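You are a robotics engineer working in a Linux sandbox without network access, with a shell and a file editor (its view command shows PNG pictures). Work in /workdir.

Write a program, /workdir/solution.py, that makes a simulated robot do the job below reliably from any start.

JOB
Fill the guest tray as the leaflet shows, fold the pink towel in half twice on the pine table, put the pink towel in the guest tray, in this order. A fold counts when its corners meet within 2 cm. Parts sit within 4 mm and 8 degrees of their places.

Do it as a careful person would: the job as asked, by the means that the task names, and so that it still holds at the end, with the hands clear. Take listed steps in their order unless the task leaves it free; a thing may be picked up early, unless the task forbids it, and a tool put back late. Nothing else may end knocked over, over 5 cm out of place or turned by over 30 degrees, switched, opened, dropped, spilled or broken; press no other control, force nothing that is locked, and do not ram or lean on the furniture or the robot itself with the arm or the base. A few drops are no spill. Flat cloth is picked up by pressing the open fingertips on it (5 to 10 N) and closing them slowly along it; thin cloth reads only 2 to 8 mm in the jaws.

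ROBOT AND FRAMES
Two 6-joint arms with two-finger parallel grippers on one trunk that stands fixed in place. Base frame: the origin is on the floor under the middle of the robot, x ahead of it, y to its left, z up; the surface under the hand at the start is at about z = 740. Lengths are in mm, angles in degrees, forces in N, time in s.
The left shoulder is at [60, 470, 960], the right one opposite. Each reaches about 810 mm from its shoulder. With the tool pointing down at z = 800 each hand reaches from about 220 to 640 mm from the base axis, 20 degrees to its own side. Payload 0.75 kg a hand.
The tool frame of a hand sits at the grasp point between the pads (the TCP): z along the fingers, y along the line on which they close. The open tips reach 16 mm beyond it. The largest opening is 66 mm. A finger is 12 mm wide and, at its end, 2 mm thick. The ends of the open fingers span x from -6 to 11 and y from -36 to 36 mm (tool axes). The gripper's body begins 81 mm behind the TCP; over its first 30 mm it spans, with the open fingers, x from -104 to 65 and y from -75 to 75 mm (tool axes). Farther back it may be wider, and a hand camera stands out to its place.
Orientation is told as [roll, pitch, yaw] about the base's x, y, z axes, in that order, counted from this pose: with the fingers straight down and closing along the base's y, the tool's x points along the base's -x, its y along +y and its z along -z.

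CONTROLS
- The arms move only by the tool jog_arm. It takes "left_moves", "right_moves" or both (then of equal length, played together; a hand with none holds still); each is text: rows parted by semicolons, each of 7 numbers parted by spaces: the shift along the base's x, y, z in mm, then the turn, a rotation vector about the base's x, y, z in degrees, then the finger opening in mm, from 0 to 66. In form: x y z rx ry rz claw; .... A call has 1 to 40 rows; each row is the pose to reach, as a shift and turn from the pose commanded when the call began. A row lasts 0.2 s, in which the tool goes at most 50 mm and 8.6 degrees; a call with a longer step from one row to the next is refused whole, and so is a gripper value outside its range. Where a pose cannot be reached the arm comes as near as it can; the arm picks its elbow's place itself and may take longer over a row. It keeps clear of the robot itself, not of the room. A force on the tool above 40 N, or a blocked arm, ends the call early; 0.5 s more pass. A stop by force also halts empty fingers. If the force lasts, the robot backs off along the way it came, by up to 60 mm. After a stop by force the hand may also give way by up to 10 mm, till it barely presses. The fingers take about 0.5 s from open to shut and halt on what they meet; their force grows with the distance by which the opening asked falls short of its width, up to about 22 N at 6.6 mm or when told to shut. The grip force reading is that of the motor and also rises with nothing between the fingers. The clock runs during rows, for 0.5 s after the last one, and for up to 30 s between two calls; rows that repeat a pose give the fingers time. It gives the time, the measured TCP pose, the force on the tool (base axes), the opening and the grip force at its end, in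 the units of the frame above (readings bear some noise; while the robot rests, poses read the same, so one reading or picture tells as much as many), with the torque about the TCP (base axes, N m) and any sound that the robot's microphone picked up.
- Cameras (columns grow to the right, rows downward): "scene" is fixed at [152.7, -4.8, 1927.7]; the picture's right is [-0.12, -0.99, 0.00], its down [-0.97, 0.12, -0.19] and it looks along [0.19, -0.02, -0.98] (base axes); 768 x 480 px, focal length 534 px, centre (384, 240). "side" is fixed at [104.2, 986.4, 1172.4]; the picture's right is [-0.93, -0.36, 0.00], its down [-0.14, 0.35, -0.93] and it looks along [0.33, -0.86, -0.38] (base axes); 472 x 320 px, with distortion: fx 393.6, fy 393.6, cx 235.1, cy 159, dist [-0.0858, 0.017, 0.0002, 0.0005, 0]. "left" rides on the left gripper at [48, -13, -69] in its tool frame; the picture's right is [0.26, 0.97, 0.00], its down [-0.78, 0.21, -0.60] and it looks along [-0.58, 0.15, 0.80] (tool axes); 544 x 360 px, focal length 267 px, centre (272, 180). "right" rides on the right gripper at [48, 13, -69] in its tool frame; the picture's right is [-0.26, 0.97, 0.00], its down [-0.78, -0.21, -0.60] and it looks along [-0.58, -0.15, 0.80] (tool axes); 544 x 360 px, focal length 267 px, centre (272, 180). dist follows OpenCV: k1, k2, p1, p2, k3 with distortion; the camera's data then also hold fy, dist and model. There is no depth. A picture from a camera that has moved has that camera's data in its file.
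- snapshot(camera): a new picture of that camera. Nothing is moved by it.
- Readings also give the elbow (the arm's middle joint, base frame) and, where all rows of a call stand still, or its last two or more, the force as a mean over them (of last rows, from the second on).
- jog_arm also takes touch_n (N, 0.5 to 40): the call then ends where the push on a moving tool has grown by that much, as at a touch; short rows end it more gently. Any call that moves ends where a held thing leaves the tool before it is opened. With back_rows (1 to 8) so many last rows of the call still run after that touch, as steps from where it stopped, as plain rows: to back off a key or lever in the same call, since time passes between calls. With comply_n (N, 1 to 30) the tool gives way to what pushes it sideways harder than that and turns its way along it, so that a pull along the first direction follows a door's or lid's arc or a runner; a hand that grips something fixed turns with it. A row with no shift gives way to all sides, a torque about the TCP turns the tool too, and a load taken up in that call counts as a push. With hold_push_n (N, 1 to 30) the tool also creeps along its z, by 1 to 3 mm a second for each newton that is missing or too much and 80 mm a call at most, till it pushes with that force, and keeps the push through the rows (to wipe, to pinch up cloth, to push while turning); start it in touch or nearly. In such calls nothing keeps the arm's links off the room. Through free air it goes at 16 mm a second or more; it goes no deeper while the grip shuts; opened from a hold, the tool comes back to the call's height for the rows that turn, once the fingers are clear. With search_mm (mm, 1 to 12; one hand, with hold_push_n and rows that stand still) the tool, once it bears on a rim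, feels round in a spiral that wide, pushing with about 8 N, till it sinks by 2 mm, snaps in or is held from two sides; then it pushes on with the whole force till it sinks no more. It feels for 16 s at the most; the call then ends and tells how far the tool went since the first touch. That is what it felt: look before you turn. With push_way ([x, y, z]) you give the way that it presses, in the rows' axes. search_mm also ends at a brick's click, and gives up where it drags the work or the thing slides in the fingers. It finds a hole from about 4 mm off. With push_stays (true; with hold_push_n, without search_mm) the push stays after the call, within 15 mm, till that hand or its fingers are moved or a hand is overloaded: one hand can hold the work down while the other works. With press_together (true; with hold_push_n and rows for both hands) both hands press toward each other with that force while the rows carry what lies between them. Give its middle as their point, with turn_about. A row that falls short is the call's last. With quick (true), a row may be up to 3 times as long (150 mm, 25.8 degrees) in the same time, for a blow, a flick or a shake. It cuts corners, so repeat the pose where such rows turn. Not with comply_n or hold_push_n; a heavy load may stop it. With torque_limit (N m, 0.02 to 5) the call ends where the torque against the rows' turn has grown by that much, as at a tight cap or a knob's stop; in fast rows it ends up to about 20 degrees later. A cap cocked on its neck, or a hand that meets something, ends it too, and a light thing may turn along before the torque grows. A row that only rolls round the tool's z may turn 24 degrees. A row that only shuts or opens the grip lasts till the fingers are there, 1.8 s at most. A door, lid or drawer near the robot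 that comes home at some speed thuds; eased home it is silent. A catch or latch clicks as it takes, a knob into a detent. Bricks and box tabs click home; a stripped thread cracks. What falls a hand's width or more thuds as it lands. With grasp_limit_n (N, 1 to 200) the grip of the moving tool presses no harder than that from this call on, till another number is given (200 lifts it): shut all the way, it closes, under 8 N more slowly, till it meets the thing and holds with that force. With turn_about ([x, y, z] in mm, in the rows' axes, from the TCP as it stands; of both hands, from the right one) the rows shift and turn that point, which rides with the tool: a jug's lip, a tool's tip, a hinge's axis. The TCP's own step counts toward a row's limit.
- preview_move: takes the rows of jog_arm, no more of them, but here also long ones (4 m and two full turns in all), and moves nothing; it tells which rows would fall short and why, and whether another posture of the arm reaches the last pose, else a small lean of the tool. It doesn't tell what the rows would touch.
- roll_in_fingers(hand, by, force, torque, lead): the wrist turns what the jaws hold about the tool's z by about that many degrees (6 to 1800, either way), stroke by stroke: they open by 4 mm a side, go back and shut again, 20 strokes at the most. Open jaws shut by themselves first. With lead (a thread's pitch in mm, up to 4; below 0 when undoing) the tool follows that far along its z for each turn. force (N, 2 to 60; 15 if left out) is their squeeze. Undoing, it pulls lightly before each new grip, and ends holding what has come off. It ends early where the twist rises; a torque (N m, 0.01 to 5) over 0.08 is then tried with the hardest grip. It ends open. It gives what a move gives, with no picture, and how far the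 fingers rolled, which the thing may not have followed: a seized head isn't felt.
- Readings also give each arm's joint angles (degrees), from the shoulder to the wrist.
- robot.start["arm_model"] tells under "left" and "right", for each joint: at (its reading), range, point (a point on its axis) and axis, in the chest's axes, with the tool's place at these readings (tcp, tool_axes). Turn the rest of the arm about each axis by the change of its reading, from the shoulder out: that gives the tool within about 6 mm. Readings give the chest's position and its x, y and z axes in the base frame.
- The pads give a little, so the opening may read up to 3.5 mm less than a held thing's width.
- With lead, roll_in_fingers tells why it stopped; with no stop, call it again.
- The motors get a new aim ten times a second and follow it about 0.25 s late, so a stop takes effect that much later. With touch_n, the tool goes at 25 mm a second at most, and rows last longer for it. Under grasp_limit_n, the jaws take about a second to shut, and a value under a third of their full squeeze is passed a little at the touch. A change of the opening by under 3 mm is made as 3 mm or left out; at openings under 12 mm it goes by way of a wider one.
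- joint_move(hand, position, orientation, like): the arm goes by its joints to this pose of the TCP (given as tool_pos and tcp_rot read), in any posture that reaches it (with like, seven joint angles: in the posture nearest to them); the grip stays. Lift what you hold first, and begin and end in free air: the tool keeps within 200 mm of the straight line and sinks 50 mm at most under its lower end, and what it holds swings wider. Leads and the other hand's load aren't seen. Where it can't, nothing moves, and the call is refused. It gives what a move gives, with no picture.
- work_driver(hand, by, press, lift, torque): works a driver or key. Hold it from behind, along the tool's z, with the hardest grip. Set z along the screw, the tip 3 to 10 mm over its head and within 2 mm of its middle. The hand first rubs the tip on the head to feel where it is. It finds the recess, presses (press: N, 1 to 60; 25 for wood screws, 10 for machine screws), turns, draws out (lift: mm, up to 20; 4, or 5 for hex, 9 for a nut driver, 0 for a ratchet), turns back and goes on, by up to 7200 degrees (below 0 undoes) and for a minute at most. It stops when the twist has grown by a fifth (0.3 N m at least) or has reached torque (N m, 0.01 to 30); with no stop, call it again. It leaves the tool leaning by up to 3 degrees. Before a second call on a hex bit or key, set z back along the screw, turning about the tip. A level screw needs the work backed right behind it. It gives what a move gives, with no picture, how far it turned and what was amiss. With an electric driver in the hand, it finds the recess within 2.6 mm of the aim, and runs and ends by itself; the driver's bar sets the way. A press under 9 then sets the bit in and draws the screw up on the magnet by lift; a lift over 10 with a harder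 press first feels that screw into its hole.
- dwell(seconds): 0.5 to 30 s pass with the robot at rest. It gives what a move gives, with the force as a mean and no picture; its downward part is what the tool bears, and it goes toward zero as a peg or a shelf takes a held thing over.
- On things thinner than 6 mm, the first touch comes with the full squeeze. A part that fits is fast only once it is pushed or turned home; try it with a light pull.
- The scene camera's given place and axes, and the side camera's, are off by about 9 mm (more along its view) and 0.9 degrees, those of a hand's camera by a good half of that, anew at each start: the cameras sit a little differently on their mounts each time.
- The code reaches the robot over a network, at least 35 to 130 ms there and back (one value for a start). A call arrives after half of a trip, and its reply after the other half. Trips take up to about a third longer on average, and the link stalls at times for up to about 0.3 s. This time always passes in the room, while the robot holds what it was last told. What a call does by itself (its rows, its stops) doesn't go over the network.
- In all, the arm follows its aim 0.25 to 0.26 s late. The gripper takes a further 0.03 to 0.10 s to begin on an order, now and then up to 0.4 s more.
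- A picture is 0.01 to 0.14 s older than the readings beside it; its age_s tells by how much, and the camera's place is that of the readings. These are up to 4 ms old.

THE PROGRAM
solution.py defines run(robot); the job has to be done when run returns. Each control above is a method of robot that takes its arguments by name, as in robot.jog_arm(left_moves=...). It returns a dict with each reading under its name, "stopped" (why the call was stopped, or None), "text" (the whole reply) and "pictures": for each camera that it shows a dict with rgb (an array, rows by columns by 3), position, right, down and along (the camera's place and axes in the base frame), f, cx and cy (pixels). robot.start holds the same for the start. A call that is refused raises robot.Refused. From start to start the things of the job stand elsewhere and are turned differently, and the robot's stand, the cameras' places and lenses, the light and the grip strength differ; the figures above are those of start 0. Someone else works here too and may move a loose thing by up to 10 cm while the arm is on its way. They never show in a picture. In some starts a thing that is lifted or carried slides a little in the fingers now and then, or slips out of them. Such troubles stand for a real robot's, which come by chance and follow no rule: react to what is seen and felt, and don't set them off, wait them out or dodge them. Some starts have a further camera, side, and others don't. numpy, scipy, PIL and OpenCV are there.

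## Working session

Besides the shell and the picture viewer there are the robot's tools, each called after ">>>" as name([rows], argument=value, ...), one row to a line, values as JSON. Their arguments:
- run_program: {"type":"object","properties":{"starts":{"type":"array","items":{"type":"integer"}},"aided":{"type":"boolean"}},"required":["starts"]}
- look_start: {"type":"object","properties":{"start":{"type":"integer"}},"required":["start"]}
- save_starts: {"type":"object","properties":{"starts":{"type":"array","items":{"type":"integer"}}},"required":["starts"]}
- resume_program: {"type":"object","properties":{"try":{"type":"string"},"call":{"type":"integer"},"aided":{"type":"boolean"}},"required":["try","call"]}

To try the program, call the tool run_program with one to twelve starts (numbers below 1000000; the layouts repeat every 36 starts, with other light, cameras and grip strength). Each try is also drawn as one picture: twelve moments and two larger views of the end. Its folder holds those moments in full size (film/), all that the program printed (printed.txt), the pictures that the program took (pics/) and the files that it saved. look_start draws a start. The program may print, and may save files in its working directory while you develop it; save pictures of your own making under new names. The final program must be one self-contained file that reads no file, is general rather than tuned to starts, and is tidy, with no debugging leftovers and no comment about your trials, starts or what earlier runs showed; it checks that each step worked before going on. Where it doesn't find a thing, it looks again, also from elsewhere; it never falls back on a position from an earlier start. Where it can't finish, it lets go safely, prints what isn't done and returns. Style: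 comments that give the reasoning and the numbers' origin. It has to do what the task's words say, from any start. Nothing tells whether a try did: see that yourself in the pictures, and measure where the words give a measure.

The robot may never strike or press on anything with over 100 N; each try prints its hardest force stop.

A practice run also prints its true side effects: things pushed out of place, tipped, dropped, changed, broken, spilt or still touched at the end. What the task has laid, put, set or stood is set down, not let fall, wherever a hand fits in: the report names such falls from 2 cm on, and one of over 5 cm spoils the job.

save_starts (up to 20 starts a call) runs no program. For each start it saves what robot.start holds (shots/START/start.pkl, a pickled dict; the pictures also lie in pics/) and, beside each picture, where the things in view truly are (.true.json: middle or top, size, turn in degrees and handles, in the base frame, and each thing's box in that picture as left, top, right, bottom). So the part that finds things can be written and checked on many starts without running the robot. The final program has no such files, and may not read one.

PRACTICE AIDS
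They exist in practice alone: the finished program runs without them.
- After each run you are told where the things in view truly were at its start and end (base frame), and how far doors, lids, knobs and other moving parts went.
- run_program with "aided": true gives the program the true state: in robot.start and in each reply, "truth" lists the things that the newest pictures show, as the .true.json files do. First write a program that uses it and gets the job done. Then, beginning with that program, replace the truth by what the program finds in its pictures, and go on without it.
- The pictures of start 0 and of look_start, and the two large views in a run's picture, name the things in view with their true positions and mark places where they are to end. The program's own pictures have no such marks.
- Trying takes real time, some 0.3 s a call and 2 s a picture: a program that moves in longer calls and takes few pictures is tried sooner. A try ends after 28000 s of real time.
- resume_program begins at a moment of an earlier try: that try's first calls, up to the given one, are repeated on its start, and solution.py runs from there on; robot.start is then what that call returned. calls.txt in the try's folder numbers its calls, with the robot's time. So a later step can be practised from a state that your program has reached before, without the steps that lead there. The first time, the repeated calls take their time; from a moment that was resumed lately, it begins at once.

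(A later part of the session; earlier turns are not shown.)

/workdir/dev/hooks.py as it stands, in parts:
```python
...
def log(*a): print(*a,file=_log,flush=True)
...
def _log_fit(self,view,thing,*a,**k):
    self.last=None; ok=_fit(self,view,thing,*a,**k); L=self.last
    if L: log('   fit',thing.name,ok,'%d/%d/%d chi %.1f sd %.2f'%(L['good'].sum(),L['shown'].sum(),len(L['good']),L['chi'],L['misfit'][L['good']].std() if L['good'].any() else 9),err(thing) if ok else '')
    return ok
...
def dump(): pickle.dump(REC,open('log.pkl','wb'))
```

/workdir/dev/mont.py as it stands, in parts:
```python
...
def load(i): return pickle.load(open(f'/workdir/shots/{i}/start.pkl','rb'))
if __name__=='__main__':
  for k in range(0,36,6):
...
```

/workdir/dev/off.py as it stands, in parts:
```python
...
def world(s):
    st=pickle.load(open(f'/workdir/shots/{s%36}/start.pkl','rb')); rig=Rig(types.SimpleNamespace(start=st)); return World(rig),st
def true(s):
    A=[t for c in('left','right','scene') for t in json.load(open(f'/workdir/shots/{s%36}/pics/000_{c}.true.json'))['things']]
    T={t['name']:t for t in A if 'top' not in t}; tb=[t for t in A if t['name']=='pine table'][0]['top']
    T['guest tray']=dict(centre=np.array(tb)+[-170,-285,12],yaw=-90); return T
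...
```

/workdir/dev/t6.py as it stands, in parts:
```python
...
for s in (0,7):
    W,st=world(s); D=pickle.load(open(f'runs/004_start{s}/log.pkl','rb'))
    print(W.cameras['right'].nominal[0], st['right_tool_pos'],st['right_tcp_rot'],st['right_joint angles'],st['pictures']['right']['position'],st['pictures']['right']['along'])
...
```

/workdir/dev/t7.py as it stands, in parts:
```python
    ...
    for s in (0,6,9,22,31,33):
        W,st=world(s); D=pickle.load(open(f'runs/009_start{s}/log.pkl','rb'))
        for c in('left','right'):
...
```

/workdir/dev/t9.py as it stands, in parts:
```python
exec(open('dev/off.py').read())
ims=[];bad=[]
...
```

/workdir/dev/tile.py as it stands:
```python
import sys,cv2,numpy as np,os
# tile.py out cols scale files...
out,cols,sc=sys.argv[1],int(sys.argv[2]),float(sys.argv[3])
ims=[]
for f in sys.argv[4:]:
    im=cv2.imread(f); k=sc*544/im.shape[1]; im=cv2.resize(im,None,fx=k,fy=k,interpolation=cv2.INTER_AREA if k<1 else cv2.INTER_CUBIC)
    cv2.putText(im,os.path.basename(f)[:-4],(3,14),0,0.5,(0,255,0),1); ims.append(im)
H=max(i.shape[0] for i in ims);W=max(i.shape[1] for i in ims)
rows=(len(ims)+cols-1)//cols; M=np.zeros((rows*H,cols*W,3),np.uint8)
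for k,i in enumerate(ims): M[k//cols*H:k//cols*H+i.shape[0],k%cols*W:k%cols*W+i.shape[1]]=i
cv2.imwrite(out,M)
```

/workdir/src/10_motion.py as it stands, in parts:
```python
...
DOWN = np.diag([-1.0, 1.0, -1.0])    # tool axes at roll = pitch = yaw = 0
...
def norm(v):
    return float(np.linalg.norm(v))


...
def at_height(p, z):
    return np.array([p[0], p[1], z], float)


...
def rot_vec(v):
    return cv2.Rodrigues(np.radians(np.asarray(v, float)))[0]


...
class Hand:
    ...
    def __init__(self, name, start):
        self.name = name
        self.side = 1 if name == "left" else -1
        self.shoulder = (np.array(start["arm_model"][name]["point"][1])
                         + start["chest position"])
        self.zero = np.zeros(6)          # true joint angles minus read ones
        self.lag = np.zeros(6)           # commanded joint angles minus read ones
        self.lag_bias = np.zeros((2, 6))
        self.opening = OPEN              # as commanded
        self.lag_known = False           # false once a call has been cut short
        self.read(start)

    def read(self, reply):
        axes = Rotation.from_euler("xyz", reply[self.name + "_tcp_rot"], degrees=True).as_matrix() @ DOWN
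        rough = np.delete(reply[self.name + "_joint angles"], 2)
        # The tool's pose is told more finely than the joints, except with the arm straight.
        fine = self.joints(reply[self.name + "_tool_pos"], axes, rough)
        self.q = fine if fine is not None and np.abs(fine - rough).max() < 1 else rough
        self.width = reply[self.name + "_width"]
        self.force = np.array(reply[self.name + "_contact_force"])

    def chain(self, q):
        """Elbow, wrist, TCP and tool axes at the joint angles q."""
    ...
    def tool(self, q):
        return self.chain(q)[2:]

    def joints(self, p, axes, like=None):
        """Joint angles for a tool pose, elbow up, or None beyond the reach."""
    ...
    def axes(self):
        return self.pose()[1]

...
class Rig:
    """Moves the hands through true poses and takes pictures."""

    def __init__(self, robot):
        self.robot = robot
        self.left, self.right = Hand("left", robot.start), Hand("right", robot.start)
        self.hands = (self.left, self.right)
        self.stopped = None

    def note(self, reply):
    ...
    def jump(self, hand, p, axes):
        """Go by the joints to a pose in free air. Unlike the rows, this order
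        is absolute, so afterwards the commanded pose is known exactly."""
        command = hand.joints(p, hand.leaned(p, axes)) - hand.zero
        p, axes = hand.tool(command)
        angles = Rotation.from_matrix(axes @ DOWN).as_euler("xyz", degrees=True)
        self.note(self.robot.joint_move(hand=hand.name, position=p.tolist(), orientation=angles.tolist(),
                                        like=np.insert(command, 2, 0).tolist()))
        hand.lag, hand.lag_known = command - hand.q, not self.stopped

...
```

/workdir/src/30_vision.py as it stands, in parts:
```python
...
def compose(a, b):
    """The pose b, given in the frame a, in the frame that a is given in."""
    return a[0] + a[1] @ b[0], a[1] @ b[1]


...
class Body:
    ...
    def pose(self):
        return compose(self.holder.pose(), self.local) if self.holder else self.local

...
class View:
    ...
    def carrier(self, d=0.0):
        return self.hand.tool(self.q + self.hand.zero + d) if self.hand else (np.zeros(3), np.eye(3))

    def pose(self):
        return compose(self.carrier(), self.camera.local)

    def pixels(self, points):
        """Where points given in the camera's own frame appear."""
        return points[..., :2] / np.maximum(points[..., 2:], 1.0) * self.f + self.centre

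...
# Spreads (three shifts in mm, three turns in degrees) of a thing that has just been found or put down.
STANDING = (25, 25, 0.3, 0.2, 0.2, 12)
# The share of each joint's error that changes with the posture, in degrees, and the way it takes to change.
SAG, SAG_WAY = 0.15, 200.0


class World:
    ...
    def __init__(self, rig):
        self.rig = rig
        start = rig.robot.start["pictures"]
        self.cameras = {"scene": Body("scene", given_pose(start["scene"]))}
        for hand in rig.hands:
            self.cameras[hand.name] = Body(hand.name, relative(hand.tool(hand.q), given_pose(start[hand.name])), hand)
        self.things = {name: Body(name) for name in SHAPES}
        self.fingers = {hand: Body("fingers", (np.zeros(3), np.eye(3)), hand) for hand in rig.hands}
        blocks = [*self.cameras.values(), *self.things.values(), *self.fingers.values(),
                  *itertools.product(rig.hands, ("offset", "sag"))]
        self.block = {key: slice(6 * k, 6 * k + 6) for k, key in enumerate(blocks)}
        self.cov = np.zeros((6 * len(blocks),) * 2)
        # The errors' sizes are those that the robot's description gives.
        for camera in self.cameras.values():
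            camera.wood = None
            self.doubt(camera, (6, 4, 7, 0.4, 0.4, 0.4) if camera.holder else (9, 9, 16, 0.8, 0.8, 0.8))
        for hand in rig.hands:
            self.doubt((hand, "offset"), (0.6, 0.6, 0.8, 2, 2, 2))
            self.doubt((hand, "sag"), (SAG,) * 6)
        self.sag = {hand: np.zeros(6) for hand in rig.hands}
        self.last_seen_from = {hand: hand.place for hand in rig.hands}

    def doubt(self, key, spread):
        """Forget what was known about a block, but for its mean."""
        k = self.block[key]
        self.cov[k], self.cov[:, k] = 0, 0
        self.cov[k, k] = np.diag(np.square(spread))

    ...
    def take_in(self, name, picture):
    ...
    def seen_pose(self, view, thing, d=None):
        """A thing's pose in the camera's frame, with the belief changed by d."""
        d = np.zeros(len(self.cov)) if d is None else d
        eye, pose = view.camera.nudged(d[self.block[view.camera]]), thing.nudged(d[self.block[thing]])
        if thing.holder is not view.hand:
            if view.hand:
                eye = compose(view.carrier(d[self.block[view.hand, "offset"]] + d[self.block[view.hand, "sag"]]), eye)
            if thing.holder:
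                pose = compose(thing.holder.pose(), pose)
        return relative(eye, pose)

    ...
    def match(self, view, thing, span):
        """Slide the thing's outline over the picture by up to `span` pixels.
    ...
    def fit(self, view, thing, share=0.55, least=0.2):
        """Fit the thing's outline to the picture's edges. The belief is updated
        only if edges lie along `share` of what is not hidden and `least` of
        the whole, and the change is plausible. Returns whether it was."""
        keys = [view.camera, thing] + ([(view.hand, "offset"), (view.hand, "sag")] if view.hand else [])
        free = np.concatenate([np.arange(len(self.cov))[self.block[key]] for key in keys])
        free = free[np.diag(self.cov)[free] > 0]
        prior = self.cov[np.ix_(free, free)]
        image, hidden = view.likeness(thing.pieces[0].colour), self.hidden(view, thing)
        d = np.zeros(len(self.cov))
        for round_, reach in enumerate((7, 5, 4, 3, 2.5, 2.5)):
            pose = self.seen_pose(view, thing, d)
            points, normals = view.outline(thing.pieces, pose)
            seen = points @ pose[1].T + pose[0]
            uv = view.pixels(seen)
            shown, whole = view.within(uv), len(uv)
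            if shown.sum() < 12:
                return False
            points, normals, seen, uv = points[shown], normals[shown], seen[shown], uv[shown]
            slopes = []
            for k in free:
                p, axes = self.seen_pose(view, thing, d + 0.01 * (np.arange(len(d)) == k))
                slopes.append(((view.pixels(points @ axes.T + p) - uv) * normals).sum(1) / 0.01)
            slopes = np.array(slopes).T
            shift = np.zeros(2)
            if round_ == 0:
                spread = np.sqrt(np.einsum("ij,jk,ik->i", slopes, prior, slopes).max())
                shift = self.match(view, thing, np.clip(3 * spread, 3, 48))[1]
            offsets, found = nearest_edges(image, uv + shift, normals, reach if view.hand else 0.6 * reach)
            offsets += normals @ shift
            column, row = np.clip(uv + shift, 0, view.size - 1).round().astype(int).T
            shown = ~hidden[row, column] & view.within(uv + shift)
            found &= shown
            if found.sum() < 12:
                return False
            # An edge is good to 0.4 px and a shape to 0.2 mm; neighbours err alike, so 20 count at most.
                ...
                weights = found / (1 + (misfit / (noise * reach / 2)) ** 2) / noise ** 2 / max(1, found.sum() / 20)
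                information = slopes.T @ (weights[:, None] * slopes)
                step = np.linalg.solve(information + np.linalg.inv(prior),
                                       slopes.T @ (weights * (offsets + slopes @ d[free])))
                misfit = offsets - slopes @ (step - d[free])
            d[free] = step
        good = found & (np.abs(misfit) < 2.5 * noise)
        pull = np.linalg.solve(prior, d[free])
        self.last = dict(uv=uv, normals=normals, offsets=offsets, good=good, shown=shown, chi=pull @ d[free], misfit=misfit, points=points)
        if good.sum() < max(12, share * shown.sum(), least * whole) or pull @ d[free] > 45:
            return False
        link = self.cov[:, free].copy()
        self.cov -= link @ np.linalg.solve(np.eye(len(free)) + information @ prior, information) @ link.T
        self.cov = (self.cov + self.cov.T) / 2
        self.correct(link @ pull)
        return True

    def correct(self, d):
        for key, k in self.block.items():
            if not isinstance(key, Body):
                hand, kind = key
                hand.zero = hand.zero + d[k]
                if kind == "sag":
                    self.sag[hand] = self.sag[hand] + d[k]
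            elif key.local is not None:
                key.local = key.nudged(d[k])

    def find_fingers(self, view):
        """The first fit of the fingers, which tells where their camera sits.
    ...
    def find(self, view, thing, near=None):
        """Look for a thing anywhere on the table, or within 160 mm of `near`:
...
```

```bash
cd /workdir && for s in 0 1 2 3 5 6 8 9 13 16 19 24; do echo "== $s $(grep -c False runs/010_start$s/log.txt) false"; grep END runs/010_start$s/log.txt | sed 's/END //; s/guest //; s/tilt.*//' | tr '\n' ' '; echo; done; cat runs/010_start6/log.txt | head -70; python3 dev/tile.py view/a.png 4 0.73 runs/010_start*/map.png
```

```text
== 0 3 false
tray err [ 3.3 -1.4 -0.1] yaw 0.3  soap dish err [-2.9  6.6  0.6] yaw 0.9  soap err [-3.9  5.6 -0.2] yaw -0.4  tumbler err [-3.   5.3 -0.3]  shampoo err [-3.1  5.  -0.5]  lotion err [-1.5  5.6 -0.9]  zero [  3.8   0.3  -2.3 -33.8  17.2  -0.4] sd [1.8 2.  2.3 1.4 1.7 2.2] zero [  7.8 -11.4   2.1 -35.1  -5.4  19.9] sd [2.5 2.3 2.5 1.5 2.  3.2] 
== 1 2 false
tray err [0.4 1.4 0.3] yaw -0.0  soap dish err [2.6 5.4 0.3] yaw -1.0  soap err [2.3 4.5 0.1] yaw 0.0  tumbler err [ 1.7  3.5 -0.5]  shampoo err [ 2.6  4.6 -1. ]  lotion err [ 1.5  4.5 -0.3]  zero [ 11.6   3.5  -5.4 -48.2   3.1  -9.3] sd [1.8 2.1 2.5 1.3 1.6 2.5] zero [-3.8 -2.6  0.5 19.7 12.2  0.6] sd [2.4 2.6 3.1 1.6 2.2 3.2] 
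== 2 1 false
tray err [ 4.3 -1.1  0.2] yaw 0.4  soap dish err [-0.5  0.5  0.8] yaw 0.0  soap err [-0.6 -0.7  0.5] yaw 1.9  tumbler err [-0.7 -2.2 -0.9]  shampoo err [-0.3  0.2 -1.2]  lotion err [ 0.   0.7 -0.5]  zero [-10.3   2.8  -4.   24.7  16.7  -9. ] sd [1.7 2.2 3.1 1.4 1.8 2.5] zero [ 2.8 -8.   6.8 -7.  -9.9 -7.8] sd [2.  2.3 2.5 1.5 1.8 2.6] 
== 3 1 false
tray err [ 5.2 -4.   0. ] yaw 0.2  soap dish err [4.  2.5 1. ] yaw 0.1  soap err [2.1 0.7 0.1] yaw -2.3  tumbler err [ 3.1  2.  -0.5]  shampoo err [ 2.8  1.8 -0.9]  lotion err [ 3.3  1.  -1.4]  zero [ -0.3   0.7  -2.4 -13.5   2.6   2.7] sd [1.6 2.2 2.7 1.4 1.8 2.1] zero [  4.5  -2.5   0.2 -25.7  -2.8   2.5] sd [2.4 2.6 2.9 1.6 2.2 3. ] 
== 5 4 false
tray err [-1.5  0.3 -0.1] yaw 0.2  soap dish err [-2.6  1.9  0.5] yaw -0.1  soap err [-3.3  1.2  0.2] yaw 0.6  tumbler err [-1.8 -1.8 -0.3]  shampoo  lotion err [-2.9  0.2 -1.2]  zero [ -3.1  -0.8   3.5   2.7   5.9 -11.9] sd [2.  2.6 3.3 1.5 1.9 2.8] zero [  4.2  -2.2   1.8  -5.3   7.4 -13.2] sd [2.3 2.6 3.1 1.6 2.  3. ] 
== 6 5 false
tray err [ 2.7 -4.6 -0.2] yaw 0.2  soap dish err [ 5.7 -0.8  0. ] yaw -0.6  soap err [ 2.  -2.   0.4] yaw 1.0  tumbler err [ 3.6  1.1 -0.1]  shampoo err [ 0.6 -1.8 -0.8]  lotion err [-0.3  0.6 -0.6]  zero [-16.4  -4.7   1.4  44.6   1.9 -29.3] sd [1.9 2.4 3.  1.5 1.7 2.7] zero [  1.5  -8.3   3.9 -24.6  -4.7 -17.1] sd [2.1 2.3 2.5 1.6 1.8 2.7] 
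== 8 3 false
tray err [-0.3 -3.   0.1] yaw -0.2  soap dish err [ 0.7 -1.4  0.6] yaw 0.4  soap err [-0.9 -2.1  0.4] yaw -1.4  tumbler err [-0.6 -1.9 -0.8]  shampoo err [-0.4 -1.2 -1. ]  lotion err [-1.1 -2.2 -0.5]  zero [ 0.7  1.7 -1.3 -4.6  7.2 21.5] sd [1.6 2.  2.8 1.4 1.8 2.4] zero [ -1.6  -3.8   2.5  -4.6  13.4 -28.4] sd [2.6 2.4 2.6 1.5 2.1 3.3] 
== 9 3 false
tray err [ 1.7 -3.8  0.2] yaw -0.1  soap dish err [ 6.7 -2.9 -0. ] yaw 0.6  soap err [ 5.3 -4.   0.6] yaw -0.9  tumbler err [ 4.8 -3.2 -0.7]  shampoo  lotion err [ 3.3 -4.4 -0.6]  zero [-2.8  7.7 -6.8  7.7  1.   5.1] sd [2.  2.5 3.3 1.6 2.1 3.3] zero [  3.4  -0.6  -2.1 -16.5  13.6 -44.2] sd [2.4 2.7 3.1 1.6 2.1 3.2] 
== 13 5 false
tray err [15.1  0.5 -0. ] yaw 0.3  soap dish err [13.4  2.9  0.8] yaw 0.1  soap err [12.9  2.3 -0. ] yaw -0.8  tumbler err [ 9.2  2.5 -0.3]  shampoo err [ 9.4  1.5 -0.7]  lotion err [12.   2.7 -0.9]  zero [ -0.2   6.8  -5.7 -12.9 -21.6 -15.4] sd [2.  2.5 3.3 1.5 2.  2.6] zero [ -4.2   0.7  -4.   14.5 -21.3  46. ] sd [2.8 2.7 3.2 1.7 2.4 3.7] 
== 16 5 false
tray err [ 5.5  2.3 -0. ] yaw 0.6  soap dish err [-0.4  4.6  0.5] yaw 0.6  soap err [-2.   4.5 -0.2] yaw -0.1  tumbler err [ 2.3 -2.2 -0.3]  shampoo err [  2.9 -12.7  -0.5]  lotion err [ 0.   5.5 -0.6]  zero [  5.6  -3.    4.6 -31.1   6.3  21.8] sd [2.  2.1 2.6 1.4 1.8 2.7] zero [ 1.1 -1.8  0.3  6.2 -4.3 29.1] sd [2.5 2.6 3.  1.5 2.2 3.3] 
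== 19 5 false
tray err [ 5.4 -1.7  0.1] yaw -0.3  soap dish err [ 9.  -2.5  0.5] yaw -0.5  soap err [ 8.1 -1.9  0.3] yaw -0.8  tumbler err [ 5.1 -2.2 -0.4]  shampoo err [ 7.8 -3.4 -0.7]  lotion err [ 7.1 -2.6 -1.1]  zero [-4.2  5.6 -8.  13.4 -6.9 16.8] sd [1.9 2.5 3.2 1.4 1.8 2.8] zero [-2.5 -0.6 -0.6 -3.3 -7.5 29.5] sd [2.5 2.4 2.8 1.6 1.9 3.4] 
== 24 4 false
tray err [10.6 -3.5 -0.3] yaw 0.0  soap dish err [10.8  1.3  0.8] yaw -0.0  soap err [9.8 1.4 0.5] yaw 0.9  tumbler err [ 9.4  2.  -0.4]  shampoo err [ 8.6  1.6 -1.1]  lotion err [12.1  1.1 -0.7]  zero [-10.4   3.1  -4.7  19.9 -15.5 -27.8] sd [1.7 2.  2.3 1.5 1.7 2.4] zero [ -9.8  -4.2  -3.7  -1.9 -12.2   6.5] sd [2.3 2.1 2.4 1.6 1.8 3. ] 
LOOK 0 scene t=5.7
   fit guest tray True 204/205/255 chi 0.2 sd 0.29 
   fit soap dish True 39/39/39 chi 0.2 sd 0.21 err [-1.  -2.6  0. ] yaw -1.5 tilt 0.0/0
   fit guest soap True 60/62/62 chi 0.8 sd 0.37 err [-4.2 -8.9  0. ] yaw 2.3 tilt 0.0/0
   fit tumbler True 22/33/33 chi 0.5 sd 0.37 err [-7.3 -6.5 -0.3] tilt 0.0/0
   fit guest shampoo True 20/25/25 chi 0.9 sd 0.44 err [-6.3 -6.9 -0.5] tilt 0.0/0
   fit guest lotion True 25/26/26 chi 0.4 sd 0.38 err [-3.8 -1.7 -0.5] tilt 0.0/0
LOOK 1 left t=10.7
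   fit fingers True 140/140/140 chi 0.3 sd 0.17 
   fit soap dish True 22/22/55 chi 1.7 sd 0.16 err [0.8 2.9 0. ] yaw -1.5 tilt 0.0/0
   fit guest soap True 51/58/58 chi 4.7 sd 0.48 err [ 5.5 -0.8  0.1] yaw 0.8 tilt 0.0/0
   fit tumbler True 29/51/51 chi 12.3 sd 0.61 err [ 4.1 -6.6 -0.3] tilt 0.0/0
   fit guest shampoo True 39/50/50 chi 2.5 sd 0.42 err [-2.  -7.9 -0.5] tilt 0.0/0
   fit guest lotion True 30/30/30 chi 14.8 sd 0.21 err [-2.5 -8.4 -0.4] tilt 0.2/0
LOOK 2 right t=10.7
   fit fingers True 123/140/140 chi 0.1 sd 0.21 
   fit guest tray True 148/159/307 chi 3.9 sd 0.45 err [-2.4 -8.3 -0. ] yaw 0.3 tilt 0.0/0
LOOK 3 left t=15.1
   fit soap dish True 37/38/38 chi 1.2 sd 0.35 err [ 0.3 -8.5  0. ] yaw -1.2 tilt 0.0/0
   fit tumbler True 30/39/52 chi 14.0 sd 0.44 err [ -2.4 -11.2  -0.2] tilt 0.1/0
   fit guest shampoo True 37/56/56 chi 6.6 sd 0.36 err [-2.4 -9.6 -0.7] tilt 0.1/0
   fit guest lotion True 33/51/57 chi 7.7 sd 0.31 err [-2.3 -5.6 -0.6] tilt 0.2/0
LOOK 4 right t=15.1
   fit guest tray True 146/188/323 chi 5.7 sd 0.44 err [-0.1 -5.4 -0. ] yaw 0.4 tilt 0.1/0
LOOK 5 left t=18.3
   fit tumbler True 51/70/70 chi 2.2 sd 0.47 err [ 1.1 -2.1 -0.2] tilt 0.1/0
   fit guest shampoo True 62/67/67 chi 0.5 sd 0.40 err [-1.7 -3.6 -0.5] tilt 0.1/0
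LOOK 6 right t=18.3
   fit guest tray True 221/237/342 chi 0.7 sd 0.32 err [ 0.2 -4.9 -0. ] yaw 0.5 tilt 0.1/0
LOOK 7 left t=22.0
   fit soap dish True 41/42/42 chi 0.4 sd 0.29 err [ 3.2 -2.5 -0.1] yaw -0.8 tilt 0.0/0
   fit guest soap True 40/42/70 chi 6.8 sd 0.27 err [ 1.6 -2.8  0.1] yaw 0.4 tilt 0.0/0
   fit tumbler True 27/33/70 chi 10.1 sd 0.35 err [ 3.2 -1.7 -0.2] tilt 0.1/0
   fit guest shampoo True 50/59/59 chi 5.7 sd 0.41 err [ 0.2 -2.1 -0.8] tilt 0.1/0
LOOK 8 right t=22.0
   fit guest tray True 209/227/301 chi 5.0 sd 0.36 err [ 2.  -4.3 -0. ] yaw 0.5 tilt 0.1/0
   fit soap dish True 32/32/32 chi 8.1 sd 0.22 err [ 4.9 -1.8 -0.1] yaw -0.6 tilt 0.2/0
   fit guest soap True 45/46/46 chi 1.3 sd 0.33 err [ 1.3 -2.7  0.4] yaw 0.9 tilt 0.1/0
   fit tumbler False 12/24/24 chi 10.4 sd 0.30 
   fit guest shampoo False 11/28/28 chi 1.0 sd 0.32 
   fit guest lotion False 13/25/25 chi 8.3 sd 0.28 
LOOK 9 left t=25.7
   fit soap dish True 15/15/40 chi 0.7 sd 0.14 err [ 4.6 -1.7 -0.1] yaw -0.6 tilt 0.2/0
   fit guest soap True 56/70/70 chi 1.3 sd 0.42 err [ 1.7 -3.3  0.4] yaw 1.0 tilt 0.2/0
   fit tumbler True 25/43/43 chi 0.8 sd 0.41 err [ 3.3 -0.  -0.1] tilt 0.1/0
   fit guest shampoo False 32/80/80 chi 0.8 sd 0.38 
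   fit guest lotion False 33/33/33 chi 0.8 sd 0.47 
LOOK 10 right t=25.7
   fit guest tray True 227/259/329 chi 7.4 sd 0.35 err [ 3.5 -5.7 -0.2] yaw 0.2 tilt 0.1/0
   fit soap dish True 19/19/29 chi 3.2 sd 0.30 err [ 5.6 -1.  -0. ] yaw -0.6 tilt 0.2/0
LOOK 11 scene t=29.4
   fit guest tray True 207/207/255 chi 0.4 sd 0.33 err [ 2.7 -4.6 -0.2] yaw 0.2 tilt 0.1/0
END guest tray err [ 2.7 -4.6 -0.2] yaw 0.2 tilt 0.1/0
   fit soap dish True 38/38/38 chi 2.5 sd 0.21 err [ 5.7 -0.8  0. ] yaw -0.6 tilt 0.2/0
END soap dish err [ 5.7 -0.8  0. ] yaw -0.6 tilt 0.2/0
   fit guest soap True 51/61/61 chi 0.2 sd 0.37 err [ 2.  -2.   0.4] yaw 1.0 tilt 0.2/0
END guest soap err [ 2.  -2.   0.4] yaw 1.0 tilt 0.2/0
   fit tumbler True 24/33/33 chi 1.9 sd 0.29 err [ 3.6  1.1 -0.1] tilt 0.1/0
END tumbler err [ 3.6  1.1 -0.1] tilt 0.1/0
   fit guest shampoo True 22/25/25 chi 0.3 sd 0.48 err [ 0.6 -1.8 -0.8] tilt 0.1/0
END guest shampoo err [ 0.6 -1.8 -0.8] tilt 0.1/0
   fit guest lotion True 26/27/27 chi 0.8 sd 0.57 err [-0.3  0.6 -0.6] tilt 0.2/0
END guest lotion err [-0.3  0.6 -0.6] tilt 0.2/0
END zero [-16.4  -4.7   1.4  44.6   1.9 -29.3] sd [1.9 2.4 3.  1.5 1.7 2.7]
END zero [  1.5  -8.3   3.9 -24.6  -4.7 -17.1] sd [2.1 2.3 2.5 1.6 1.8 2.7]
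```

View /workdir/view/a.png

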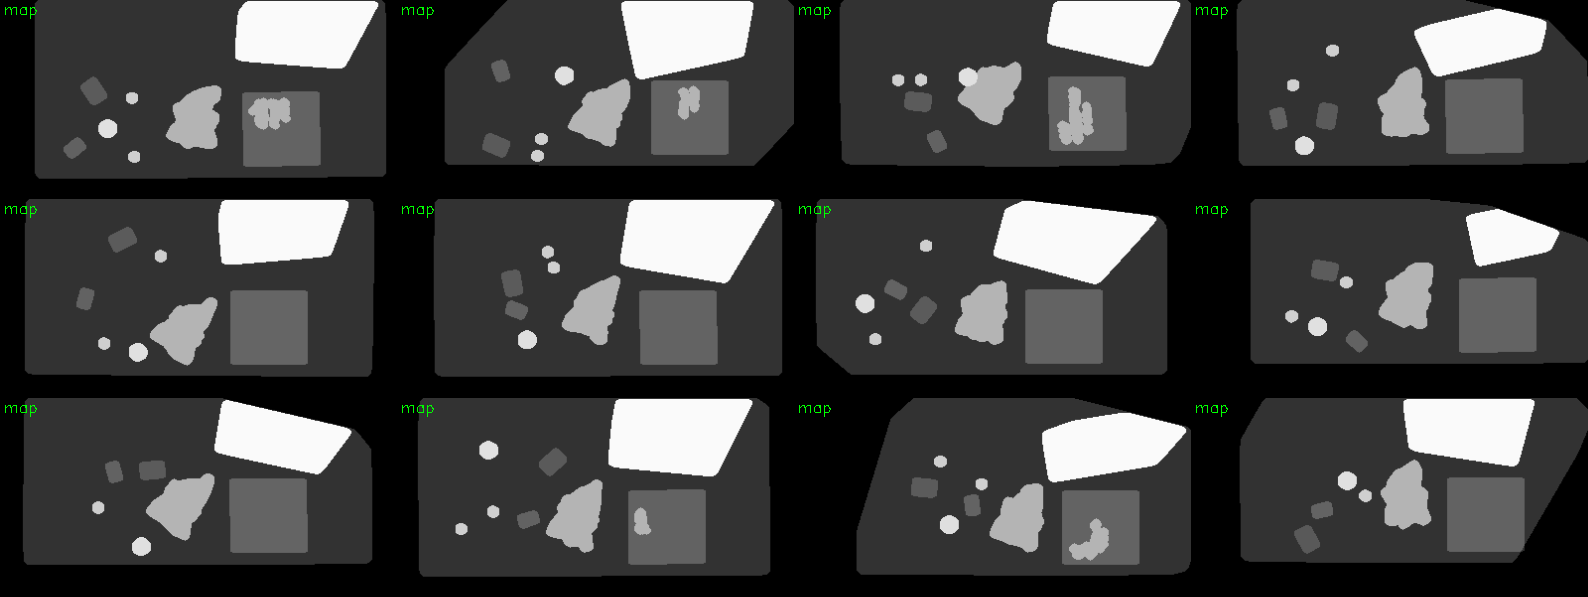

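```bash
cd /workdir && python3 - <<'E'
p='src/30_vision.py'; s=open(p).read()
s=s.replace('''*itertools.product(rig.hands, ("offset", "sag"))]''','''*itertools.product(rig.hands, ("offset", "sag")), "swell"]''')
s=s.replace('''        keys = [view.camera, thing] + (''','''        # Blur and the colour's limits shift a whole outline in or out, so its size tells little.
        self.doubt("swell", (0.7, 0, 0, 0, 0, 0))
        keys = ["swell", view.camera, thing] + (''')
s=s.replace('''            slopes = []
            for k in free:''','''            slopes = [np.ones(len(uv))]
            for k in free[1:]:''')
s=s.replace('''            seen = points @ pose[1].T + pose[0]
            uv = view.pixels(seen)
            shown, whole''','''            seen = points @ pose[1].T + pose[0]
            uv = view.pixels(seen) + d[free[0]] * normals
            shown, whole''')
s=s.replace('''slopes.append(((view.pixels(points @ axes.T + p) - uv) * normals).sum(1) / 0.01)''','''slopes.append(((view.pixels(points @ axes.T + p) - view.pixels(seen)) * normals).sum(1) / 0.01)''')
s=s.replace('''            if not isinstance(key, Body):
                hand''','''            if isinstance(key, tuple):
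                hand''')
s=s.replace("            elif key.local is not None:","            elif isinstance(key, Body) and key.local is not None:")
s=s.replace("misfit=misfit, points=points)","misfit=misfit, points=points, swell=d[free[0]])")
s=s.replace("STANDING = (25, 25, 0.3, 0.2, 0.2, 12)","STANDING = (60, 60, 0.3, 0.2, 0.2, 15)")
s=s.replace('''shift = self.match(view, thing, np.clip(3 * spread, 3, 48))[1]''','''shift = self.match(view, thing, np.clip(3 * spread, 3, 48 if view.hand else 10))[1]''')
open(p,'w').write(s)
E
cat > dev/t10.py <<'E'
exec(open('dev/off.py').read())
import os
def replay(s,run='010',show=None,pin=False):
    W,st=world(s); D=pickle.load(open(f'runs/{run}_start{s}/log.pkl','rb')); T=true(s); done=set(); out=[]
    for k,d in enumerate(D):
        h=W.cameras[d['cam']].holder
        if h: h.q=d['q']; h.width=d['width']
        v=W.take_in(d['cam'],d['pic'])
        if h and h not in done and W.find_fingers(v): done.add(h)
        for n,t in W.things.items():
            W.last=None
            ok=W.find(v,t) if t.local is None and not h else t.local is not None and W.fit(v,t,least=.35)
            if W.last: out.append((k,d['cam'],n,ok,W.last,v))
            if pin and k==0 and ok:
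                c=at_height(T[n]['centre'],740); dd=np.zeros(len(W.cov)); idx=np.arange(len(dd))[W.block[t]][:2]; S=W.cov[np.ix_(idx,idx)]+.1*np.eye(2); K=W.cov[:,idx]@np.linalg.inv(S)
                W.correct(K@(c-t.place)[:2]); W.cov-=K@W.cov[idx]
    return W,T,out
if __name__=='__main__':
    SW={}
    for s in (0,1,2,3,5,6,8,9,13,16,19,24):
        W,T,out=replay(s); print(s,*[n[-4:]+str((t.place-T[n]['centre'])[:2].round(1)) if t.local is not None else '--' for n,t in W.things.items()],np.sqrt(np.diag(W.cov)[W.block[W.things['tumbler']]][:2]),sum(not o[3] for o in out))
        for k,c,n,ok,L,v in out:
            if ok: SW.setdefault((n,c=='scene'),[]).append((L['swell'],L['chi'],L['good'].sum()/L['shown'].sum(),L['misfit'][L['good']].std()))
    for k in sorted(SW): print(k,np.mean(SW[k],0),np.std(SW[k],0)[0])
E
time python3 dev/t10.py
```

```text
0 tray[ 3.1 -2.1] dish[-2.5  3.9] soap[-3.7  2.9] bler[-2.9  3.1] mpoo[-3.7  1.7] tion[-1.6  2.8] [1.06 0.96] 2
1 tray[-1.8  3.2] dish[2.4 6.4] soap[1.5 4.5] bler[2.2 4.1] mpoo[1.7 5.7] tion[1.4 6.2] [1.23 1.26] 0
2 tray[2.9 0.1] dish[-1.5  2.4] soap[-1.4  1.6] bler[-1.5 -0.3] mpoo[-0.8  2.1] tion[-0.8  2.1] [1.24 1.36] 0
3 tray[ 4.8 -3.6] dish[4.1 0.9] soap[ 3.  -0.3] bler[3.1 0.7] mpoo[3.  0.9] tion[3.1 0.2] [1.11 1.04] 1
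5 tray[ 0.7 -1.4] dish[-0.1  0.6] soap[-0.6  1.4] bler[-1.8  0.3] mpoo[ -0.2 -14.7] tion[-1.9  1.1] [1.29 1.39] 3
6 tray[ 1.8 -5.3] dish[ 3.1 -3.3] soap[ 1.  -3.3] bler[ 4.2 -1.8] mpoo[ 1.4 -3.1] tion[ 1.7 -1.6] [1.47 1.61] 1
8 tray[-1.4 -1.9] dish[-0.4 -0.6] soap[-1.6 -0.8] bler[-0.9 -0.6] mpoo[-0.6 -0.7] tion[-1.8 -1. ] [1.09 1.24] 1
9 tray[-1.  -3.1] dish[ 1.  -1.2] soap[ 0.2 -2. ] bler[ 0.6 -1.7] mpoo[-0.3 -1. ] tion[-0.6 -2.4] [1.39 1.51] 2
13 tray[11.   0.5] dish[9.8 2.7] soap[9.2 1.4] bler[9.7 2. ] mpoo[9.8 2.8] tion[9.8 3. ] [1.1  1.44] 1
16 tray[4.6 3.4] dish[-0.8  5.6] soap[-3.5  5.3] bler[-2.6  4.5] mpoo[-2.2  6.3] tion[-2.1  8.1] [0.91 1.03] 2
19 tray[ 4.4 -1.2] dish[ 4.6 -2.2] soap[ 5.3 -2.3] bler[ 4.3 -0.8] mpoo[ 5.3 -2.9] tion[ 4.3 -1.5] [1.28 1.37] 4
24 tray[ 9.1 -2.1] dish[7.8 0.3] soap[7.5 0.4] bler[7.8 1.1] mpoo[7.1 0.9] tion[8.7 0.2] [1.13 1.25] 2
('guest lotion', False) [-0.71  3.57  0.99  0.25] 0.3659275333649369
('guest lotion', True) [-0.36  0.46  1.    0.26] 0.13451001774752502
('guest shampoo', False) [-0.97  4.49  0.94  0.33] 0.3248747562693408
('guest shampoo', True) [-0.47  0.74  0.92  0.37] 0.24475095355178014
('guest soap', False) [0.04 3.28 0.96 0.38] 0.47810729380666905
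('guest soap', True) [0.41 0.8  0.98 0.34] 0.35858772965843533
('guest tray', False) [-0.08  3.65  0.95  0.31] 0.19042103397259444
('guest tray', True) [0.01 0.5  0.96 0.25] 0.06760447569176925
('soap dish', False) [0.2  2.13 0.99 0.23] 0.42966140052057067
('soap dish', True) [0.24 0.3  1.   0.17] 0.16374034071097401
('tumbler', False) [-0.89  4.57  0.9   0.31] 0.4783111555836785
('tumbler', True) [-0.9   1.94  0.99  0.23] 0.16070366033913763
real	0m46.325s
user	0m46.213s
sys	0m0.328s
```

```bash
cd /workdir && python3 - <<'E'
p='src/10_motion.py'; s=open(p).read()
s=s.replace('''        self.zero = np.zeros(6)          # true joint angles minus read ones
''','''        self.zero = np.zeros(6)          # true joint angles minus read ones
        self.shift = np.zeros(3)         # the shoulder's true place minus the told one
''')
s=s.replace('''fine = self.joints(reply[self.name + "_tool_pos"], axes, rough)''','''fine = self.joints(reply[self.name + "_tool_pos"] + self.shift, axes, rough)''')
s=s.replace("position=p.tolist(), orientation=angles.tolist(),\n                                        like","position=(p - hand.shift).tolist(),\n                                        orientation=angles.tolist(), like")
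open(p,'w').write(s)
p='src/30_vision.py'; s=open(p).read()
s=s.replace('''*itertools.product(rig.hands, ("offset", "sag")), "swell"]''','''*itertools.product(rig.hands, ("offset", "sag", "shift")), "swell"]''')
s=s.replace('''            self.doubt((hand, "sag"), (SAG,) * 6)
''','''            self.doubt((hand, "sag"), (SAG,) * 6)
            self.doubt((hand, "shift"), SHIFT)
''')
s=s.replace("SAG, SAG_WAY = 0.15, 200.0","SAG, SAG_WAY = 0.15, 200.0\nSHIFT = (7, 7, 4, 0, 0, 0)")
s=s.replace('''                eye = compose(view.carrier(d[self.block[view.hand, "offset"]] + d[self.block[view.hand, "sag"]]), eye)''','''                offset, sag, shift = (d[self.block[view.hand, kind]] for kind in ("offset", "sag", "shift"))
                eye = compose(view.carrier(offset + sag), eye)
                eye = eye[0] + shift[:3], eye[1]''')
s=s.replace('''([(view.hand, "offset"), (view.hand, "sag")] if view.hand else [])''','''[key for key in self.block if isinstance(key, tuple) and key[0] is view.hand]''')
s=s.replace('''                hand.zero = hand.zero + d[k]
                if kind''','''                if kind == "shift":
                    hand.shift, hand.shoulder = hand.shift + d[k][:3], hand.shoulder + d[k][:3]
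                else:
                    hand.zero = hand.zero + d[k]
                if kind''')
open(p,'w').write(s)
E
cat > dev/t11.py <<'E'
__name__='x'; exec(open('dev/t10.py').read())
X=[]
for s in (0,1,2,3,5,6,8,9,13,16,19,24):
    W,T,out=replay(s,pin=True); st=world(s)
    for h,h0 in zip(W.rig.hands,st[0].rig.hands):
        z=h.zero-W.sag[h]; e=lambda q:h.tool(q+z)[0]-h0.tool(q)[0]
        q1=h0.joints(np.array([400,330*h.side,800.]),DOWN)
        print(s,h.name[0],z,'shift',h.shift,np.sqrt(np.diag(W.cov)[W.block[h,'shift']][:3]).round(1),'tcp err start',e(h0.q).round(1),'mid',e(q1).round(1),'chi %.1f'%np.mean([o[4]['chi'] for o in out if o[1]==h.name and o[3]]))
        X.append(np.r_[z,h.shift*[1,h.side,1]])
X=np.array(X); print(X.mean(0),X.std(0)); B=np.linalg.lstsq(np.c_[X[:,:6],np.ones(len(X))],X[:,6:],rcond=None)[0]; print(B.T,(X[:,6:]-np.c_[X[:,:6],np.ones(len(X))]@B).std(0))
E
time python3 dev/t11.py
```

```text
0 l [ 1.06  0.06 -0.1  -3.37  1.57  0.23] shift [ 4.58 -3.02 -0.67] [1.1 1.2 1.6] tcp err start [ 2.   3.4 -0. ] mid [ 0.9  0.2 -0.5] chi 2.2
0 r [ 0.19 -0.82  0.27 -3.45 -0.73  1.71] shift [-3.02  5.89  2.11] [1.2 1.5 1.9] tcp err start [6.5 1.9 8.2] mid [2.4 0.7 6.6] chi 5.3
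1 l [ 0.76  0.44 -0.74 -4.91  0.46 -1.15] shift [-3.16 -8.   -1.98] [1.3 1.2 1.4] tcp err start [ 6.1 -0.6 -0.5] mid [ 2.3 -2.8 -1.8] chi 3.9
1 r [-0.3  -0.36  0.08  1.88  1.27  0.04] shift [ 1.51 -2.5  -1.41] [1.5 1.8 1.8] tcp err start [-4.9 -3.7  1.1] mid [-3.1 -1.5  0.7] chi 3.3
2 l [-0.65  0.11 -0.49  2.56  2.03 -1.02] shift [ 4.95  4.19 -1.71] [1.6 2.1 2. ] tcp err start [-2.3  3.4  0.5] mid [ 0.7  3.5 -0.5] chi 3.1
2 r [ 0.24 -0.54  0.39 -0.82 -0.73 -0.71] shift [-3.95  1.08 -0.61] [1.2 1.1 1.7] tcp err start [-2.8  0.9  1.6] mid [-2.7  1.2  1.5] chi 2.6
3 l [ 0.47  0.39 -0.32 -1.18  0.02  0.45] shift [-2.01 -0.   -0.42] [1.3 1.2 1.4] tcp err start [-0.4 -0.5 -1.5] mid [-1.  -0.7 -1.7] chi 2.6
3 r [ 0.49 -0.64  0.26 -2.6  -0.35  0.53] shift [-3.66  4.39 -0.63] [1.4 1.7 1.8] tcp err start [0.1 0.5 3. ] mid [-1.4  2.1  2.7] chi 1.9
5 l [-0.12 -0.17  0.32  0.12  0.5  -1.32] shift [ 2.21  0.46 -1.07] [1.6 1.8 1.4] tcp err start [ 0.1  2.8 -1.6] mid [-0.9  2.3 -1.1] chi 1.4
5 r [ 0.25 -0.39  0.02 -0.77  0.83 -1.34] shift [-0.05  1.09 -1.98] [1.5 1.7 1.7] tcp err start [-1.7 -1.9  1.5] mid [-1.7  0.1  0.5] chi 2.4
6 l [-1.25 -0.13 -0.29  4.58  0.44 -2.98] shift [-0.05  5.42 -2.05] [1.3 1.5 1.6] tcp err start [-2.3 -2.6  0.9] mid [0.1 2.2 0.1] chi 4.2
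6 r [ 0.22 -0.91  0.78 -2.25 -0.78 -1.76] shift [-1.01  4.65  2.96] [1.4 1.2 1.7] tcp err start [3.7 1.2 7.3] mid [0.1 0.9 6.1] chi 5.7
8 l [ 0.05  0.15 -0.08 -0.28  0.81  1.98] shift [ 1.58  0.84 -0.24] [1.6 1.6 1.7] tcp err start [ 0.6  3.1 -0.9] mid [-0.7  2.2 -0.9] chi 2.3
8 r [ 0.17 -0.58  0.43 -0.47  1.2  -2.86] shift [ 1.89  0.85 -0.73] [1.2 1.7 1.9] tcp err start [-1.8 -4.5  1.5] mid [-3.3 -1.4  1.5] chi 3.2
9 l [-0.25  0.25 -0.37  1.14  0.5   0.98] shift [ 0.32  2.89 -0.31] [1.7 2.1 1.9] tcp err start [-1.6  1.9 -0.1] mid [ 0.2  1.7 -0.6] chi 3.6
9 r [ 0.82  0.24 -0.45 -1.6   1.71 -3.81] shift [1.64 1.5  6.57] [1.5 1.8 1.7] tcp err start [-0.6 -2.   7.4] mid [-1.9  1.4  6.7] chi 6.0
13 l [ 0.31 -0.04 -0.27 -0.89 -1.97 -1.32] shift [-8.26  0.44 -1.84] [1.4 1.8 1.6] tcp err start [-4.   7.  -0.2] mid [ 0.  -3.  -0.4] chi 2.6
13 r [-0.23 -0.25 -0.22  1.67 -1.93  4.92] shift [-9.04 -2.58 -1.34] [1.4 1.8 1.7] tcp err start [-7.8  5.5  1.9] mid [-1.5  3.   1.3] chi 4.7
16 l [ 0.9   0.19  0.18 -3.16  0.82  2.4 ] shift [ 3.36 -2.57  0.81] [1.  1.2 1.3] tcp err start [ 2.4  2.7 -1.2] mid [-0.1  0.9 -0.9] chi 3.1
16 r [ 0.03 -0.33  0.09  0.27 -0.57  3.24] shift [-5.07 -0.22 -0.46] [1.4 1.8 1.9] tcp err start [-5.2  1.6  2.1] mid [-3.3  1.4  1.4] chi 10.6
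19 l [-0.1   0.26 -0.73  1.21 -0.64  2.2 ] shift [-4.83  4.11 -2.68] [1.5 1.9 1.8] tcp err start [-1.  -1.3 -0.6] mid [ 0.7 -0.5 -1.7] chi 1.4
19 r [ 0.26 -0.09  0.02 -0.35 -0.84  2.78] shift [-3.66 -0.64 -0.16] [1.4 1.5 1.6] tcp err start [-3.1  2.4  0.6] mid [-1.1  1.3  0.4] chi 4.5
24 l [-0.68 -0.06 -0.45  2.21 -1.32 -2.61] shift [-6.97  1.74 -2.28] [1.1 1.4 1.5] tcp err start [-2.3 -4.3  0.5] mid [ 0.3 -2.  -0.1] chi 1.8
24 r [ 0.46 -0.12  0.03 -0.6  -2.11  1.82] shift [-8.37 -0.95  0.55] [1.2 1.1 1.9] tcp err start [-6.9  6.3  1.4] mid [-2.1  3.4  1.3] chi 3.0
[ 0.13 -0.14 -0.07 -0.46  0.01  0.1  -1.71 -0.25 -0.4 ] [0.52 0.37 0.37 2.17 1.16 2.18 4.01 3.23 1.95]
[[-2.22  4.    5.54 -0.34  3.15  0.03 -0.67]
 [ 2.49  1.91  0.84  1.96 -0.05  0.13  0.64]
 [ 2.47 -0.64  0.84  0.21  0.12 -0.15 -0.64]] [0.84 0.56 1.63]
real	0m49.935s
user	0m49.820s
sys	0m0.356s
```

```bash
cd /workdir && cat > dev/t12.py <<'E'
__name__='x'; exec(open('dev/t10.py').read())
# batch fit of error models on fixed edge measurements, things pinned at the truth
def gather(s):
    W,T,out=replay(s,pin=True); S=[]
    extra=[]
    if os.path.exists(f'runs/004_start{s}/log.pkl'):
        for d in pickle.load(open(f'runs/004_start{s}/log.pkl','rb')):
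            if d['cam'] in('left','right'):
                h=getattr(W.rig,d['cam']); h.read(d['last']); extra.append(dict(cam=d['cam'],q=h.q.copy(),width=h.width,pic=d['reply']['pictures'][d['cam']]))
    if os.path.exists(f'runs/009_start{s}/log.pkl'): extra+=[d for d in pickle.load(open(f'runs/009_start{s}/log.pkl','rb')) if d['cam']!='scene' and d['width']>60]
    for d in extra:
        h=getattr(W.rig,d['cam']); h.q=d['q']; h.width=d['width']; v=W.take_in(d['cam'],d['pic'])
        for n,t in W.things.items():
            if t.local is not None and W.fit(v,t,least=.35): out.append((0,d['cam'],n,True,W.last,v))
    R={}
    for h in W.rig.hands:
        R[h.name]=dict(h=h,cam=W.cameras[h.name].local,obs=[(v.q,v.f,v.centre,L['points'][L['good']]@W.things[n].local[1].T+W.things[n].local[0],(L['uv']+(L['offsets']-L['swell'])[:,None]*L['normals'])[L['good']],L['normals'][L['good']]) for k,c,n,ok,L,v in out if ok and c==h.name])
    return R
pickle.dump({s:gather(s) for s in (0,6,9,13,24,1)},open('view/obs.pkl','wb'))
E
python3 dev/t12.py; cat > dev/t13.py <<'E'
exec(open('dev/off.py').read())
O=pickle.load(open('view/obs.pkl','rb'))
for s,R in O.items():
    for c,D in R.items():
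        h=D['h']; h.shoulder=h.shoulder-h.shift; print(s,c,len(D['obs']))
        for name,sb,stl,sk in(('joints',1e-3,1e-3,1e-3),('base',7,1e-3,1e-3),('tool',1e-3,7,1e-3),('both',7,7,1e-3),('base+flex',7,1e-3,1)):
            sd=np.r_[.6,.6,.8,2,2,2,[sb]*3,[stl]*3,[.25]*3,[sk]*2]
            def res(x):
                x=x*sd; out=[x/sd]
                for q,f,cc,X,e,n in D['obs']:
                    el,wr=h.chain(q)[:2]; lev=(norm((el-h.shoulder)[:2])+norm((wr-h.shoulder)[:2])-600)/300; l2=(norm((wr-el)[:2])-250)/100
                    p,A=h.tool(q+x[:6]+[0,x[15]*lev,x[16]*l2,0,0,0]); p=p+x[6:9]+A@x[9:12]; P,B=compose((p,A),(D['cam'][0],rot_vec(x[12:15])@D['cam'][1])); Y=(X-P)@B
                    out.append(((Y[:,:2]/Y[:,2:]*f+cc-e)*n).sum(1)/np.sqrt(len(X)/3)/.7)
                return np.concatenate(out)
            r=optimize.least_squares(res,np.zeros(17),max_nfev=8); x=r.x*sd; print('   %-10s %6.1f'%(name,2*r.cost),x[:6],x[6:9].round(1),x[9:12].round(1),x[12:15].round(1),x[15:].round(2))
E
python3 dev/t13.py
```

```text
Traceback (most recent call last):
  File "/workdir/dev/t12.py", line 19, in <module>
    pickle.dump({s:gather(s) for s in (0,6,9,13,24,1)},open('view/obs.pkl','wb'))
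    ~~~~~~~~~~~^^^^^^^^^^^^^^^^^^^^^^^^^^^^^^^^^^^^^^^^^^^^^^^^^^^^^^^^^^^^^^^^^^
_pickle.PicklingError: Can't pickle <class 'x.Hand'>: import of module 'x' failed
Traceback (most recent call last):
  File "/workdir/dev/t13.py", line 2, in <module>
    O=pickle.load(open('view/obs.pkl','rb'))
EOFError: Ran out of input
```

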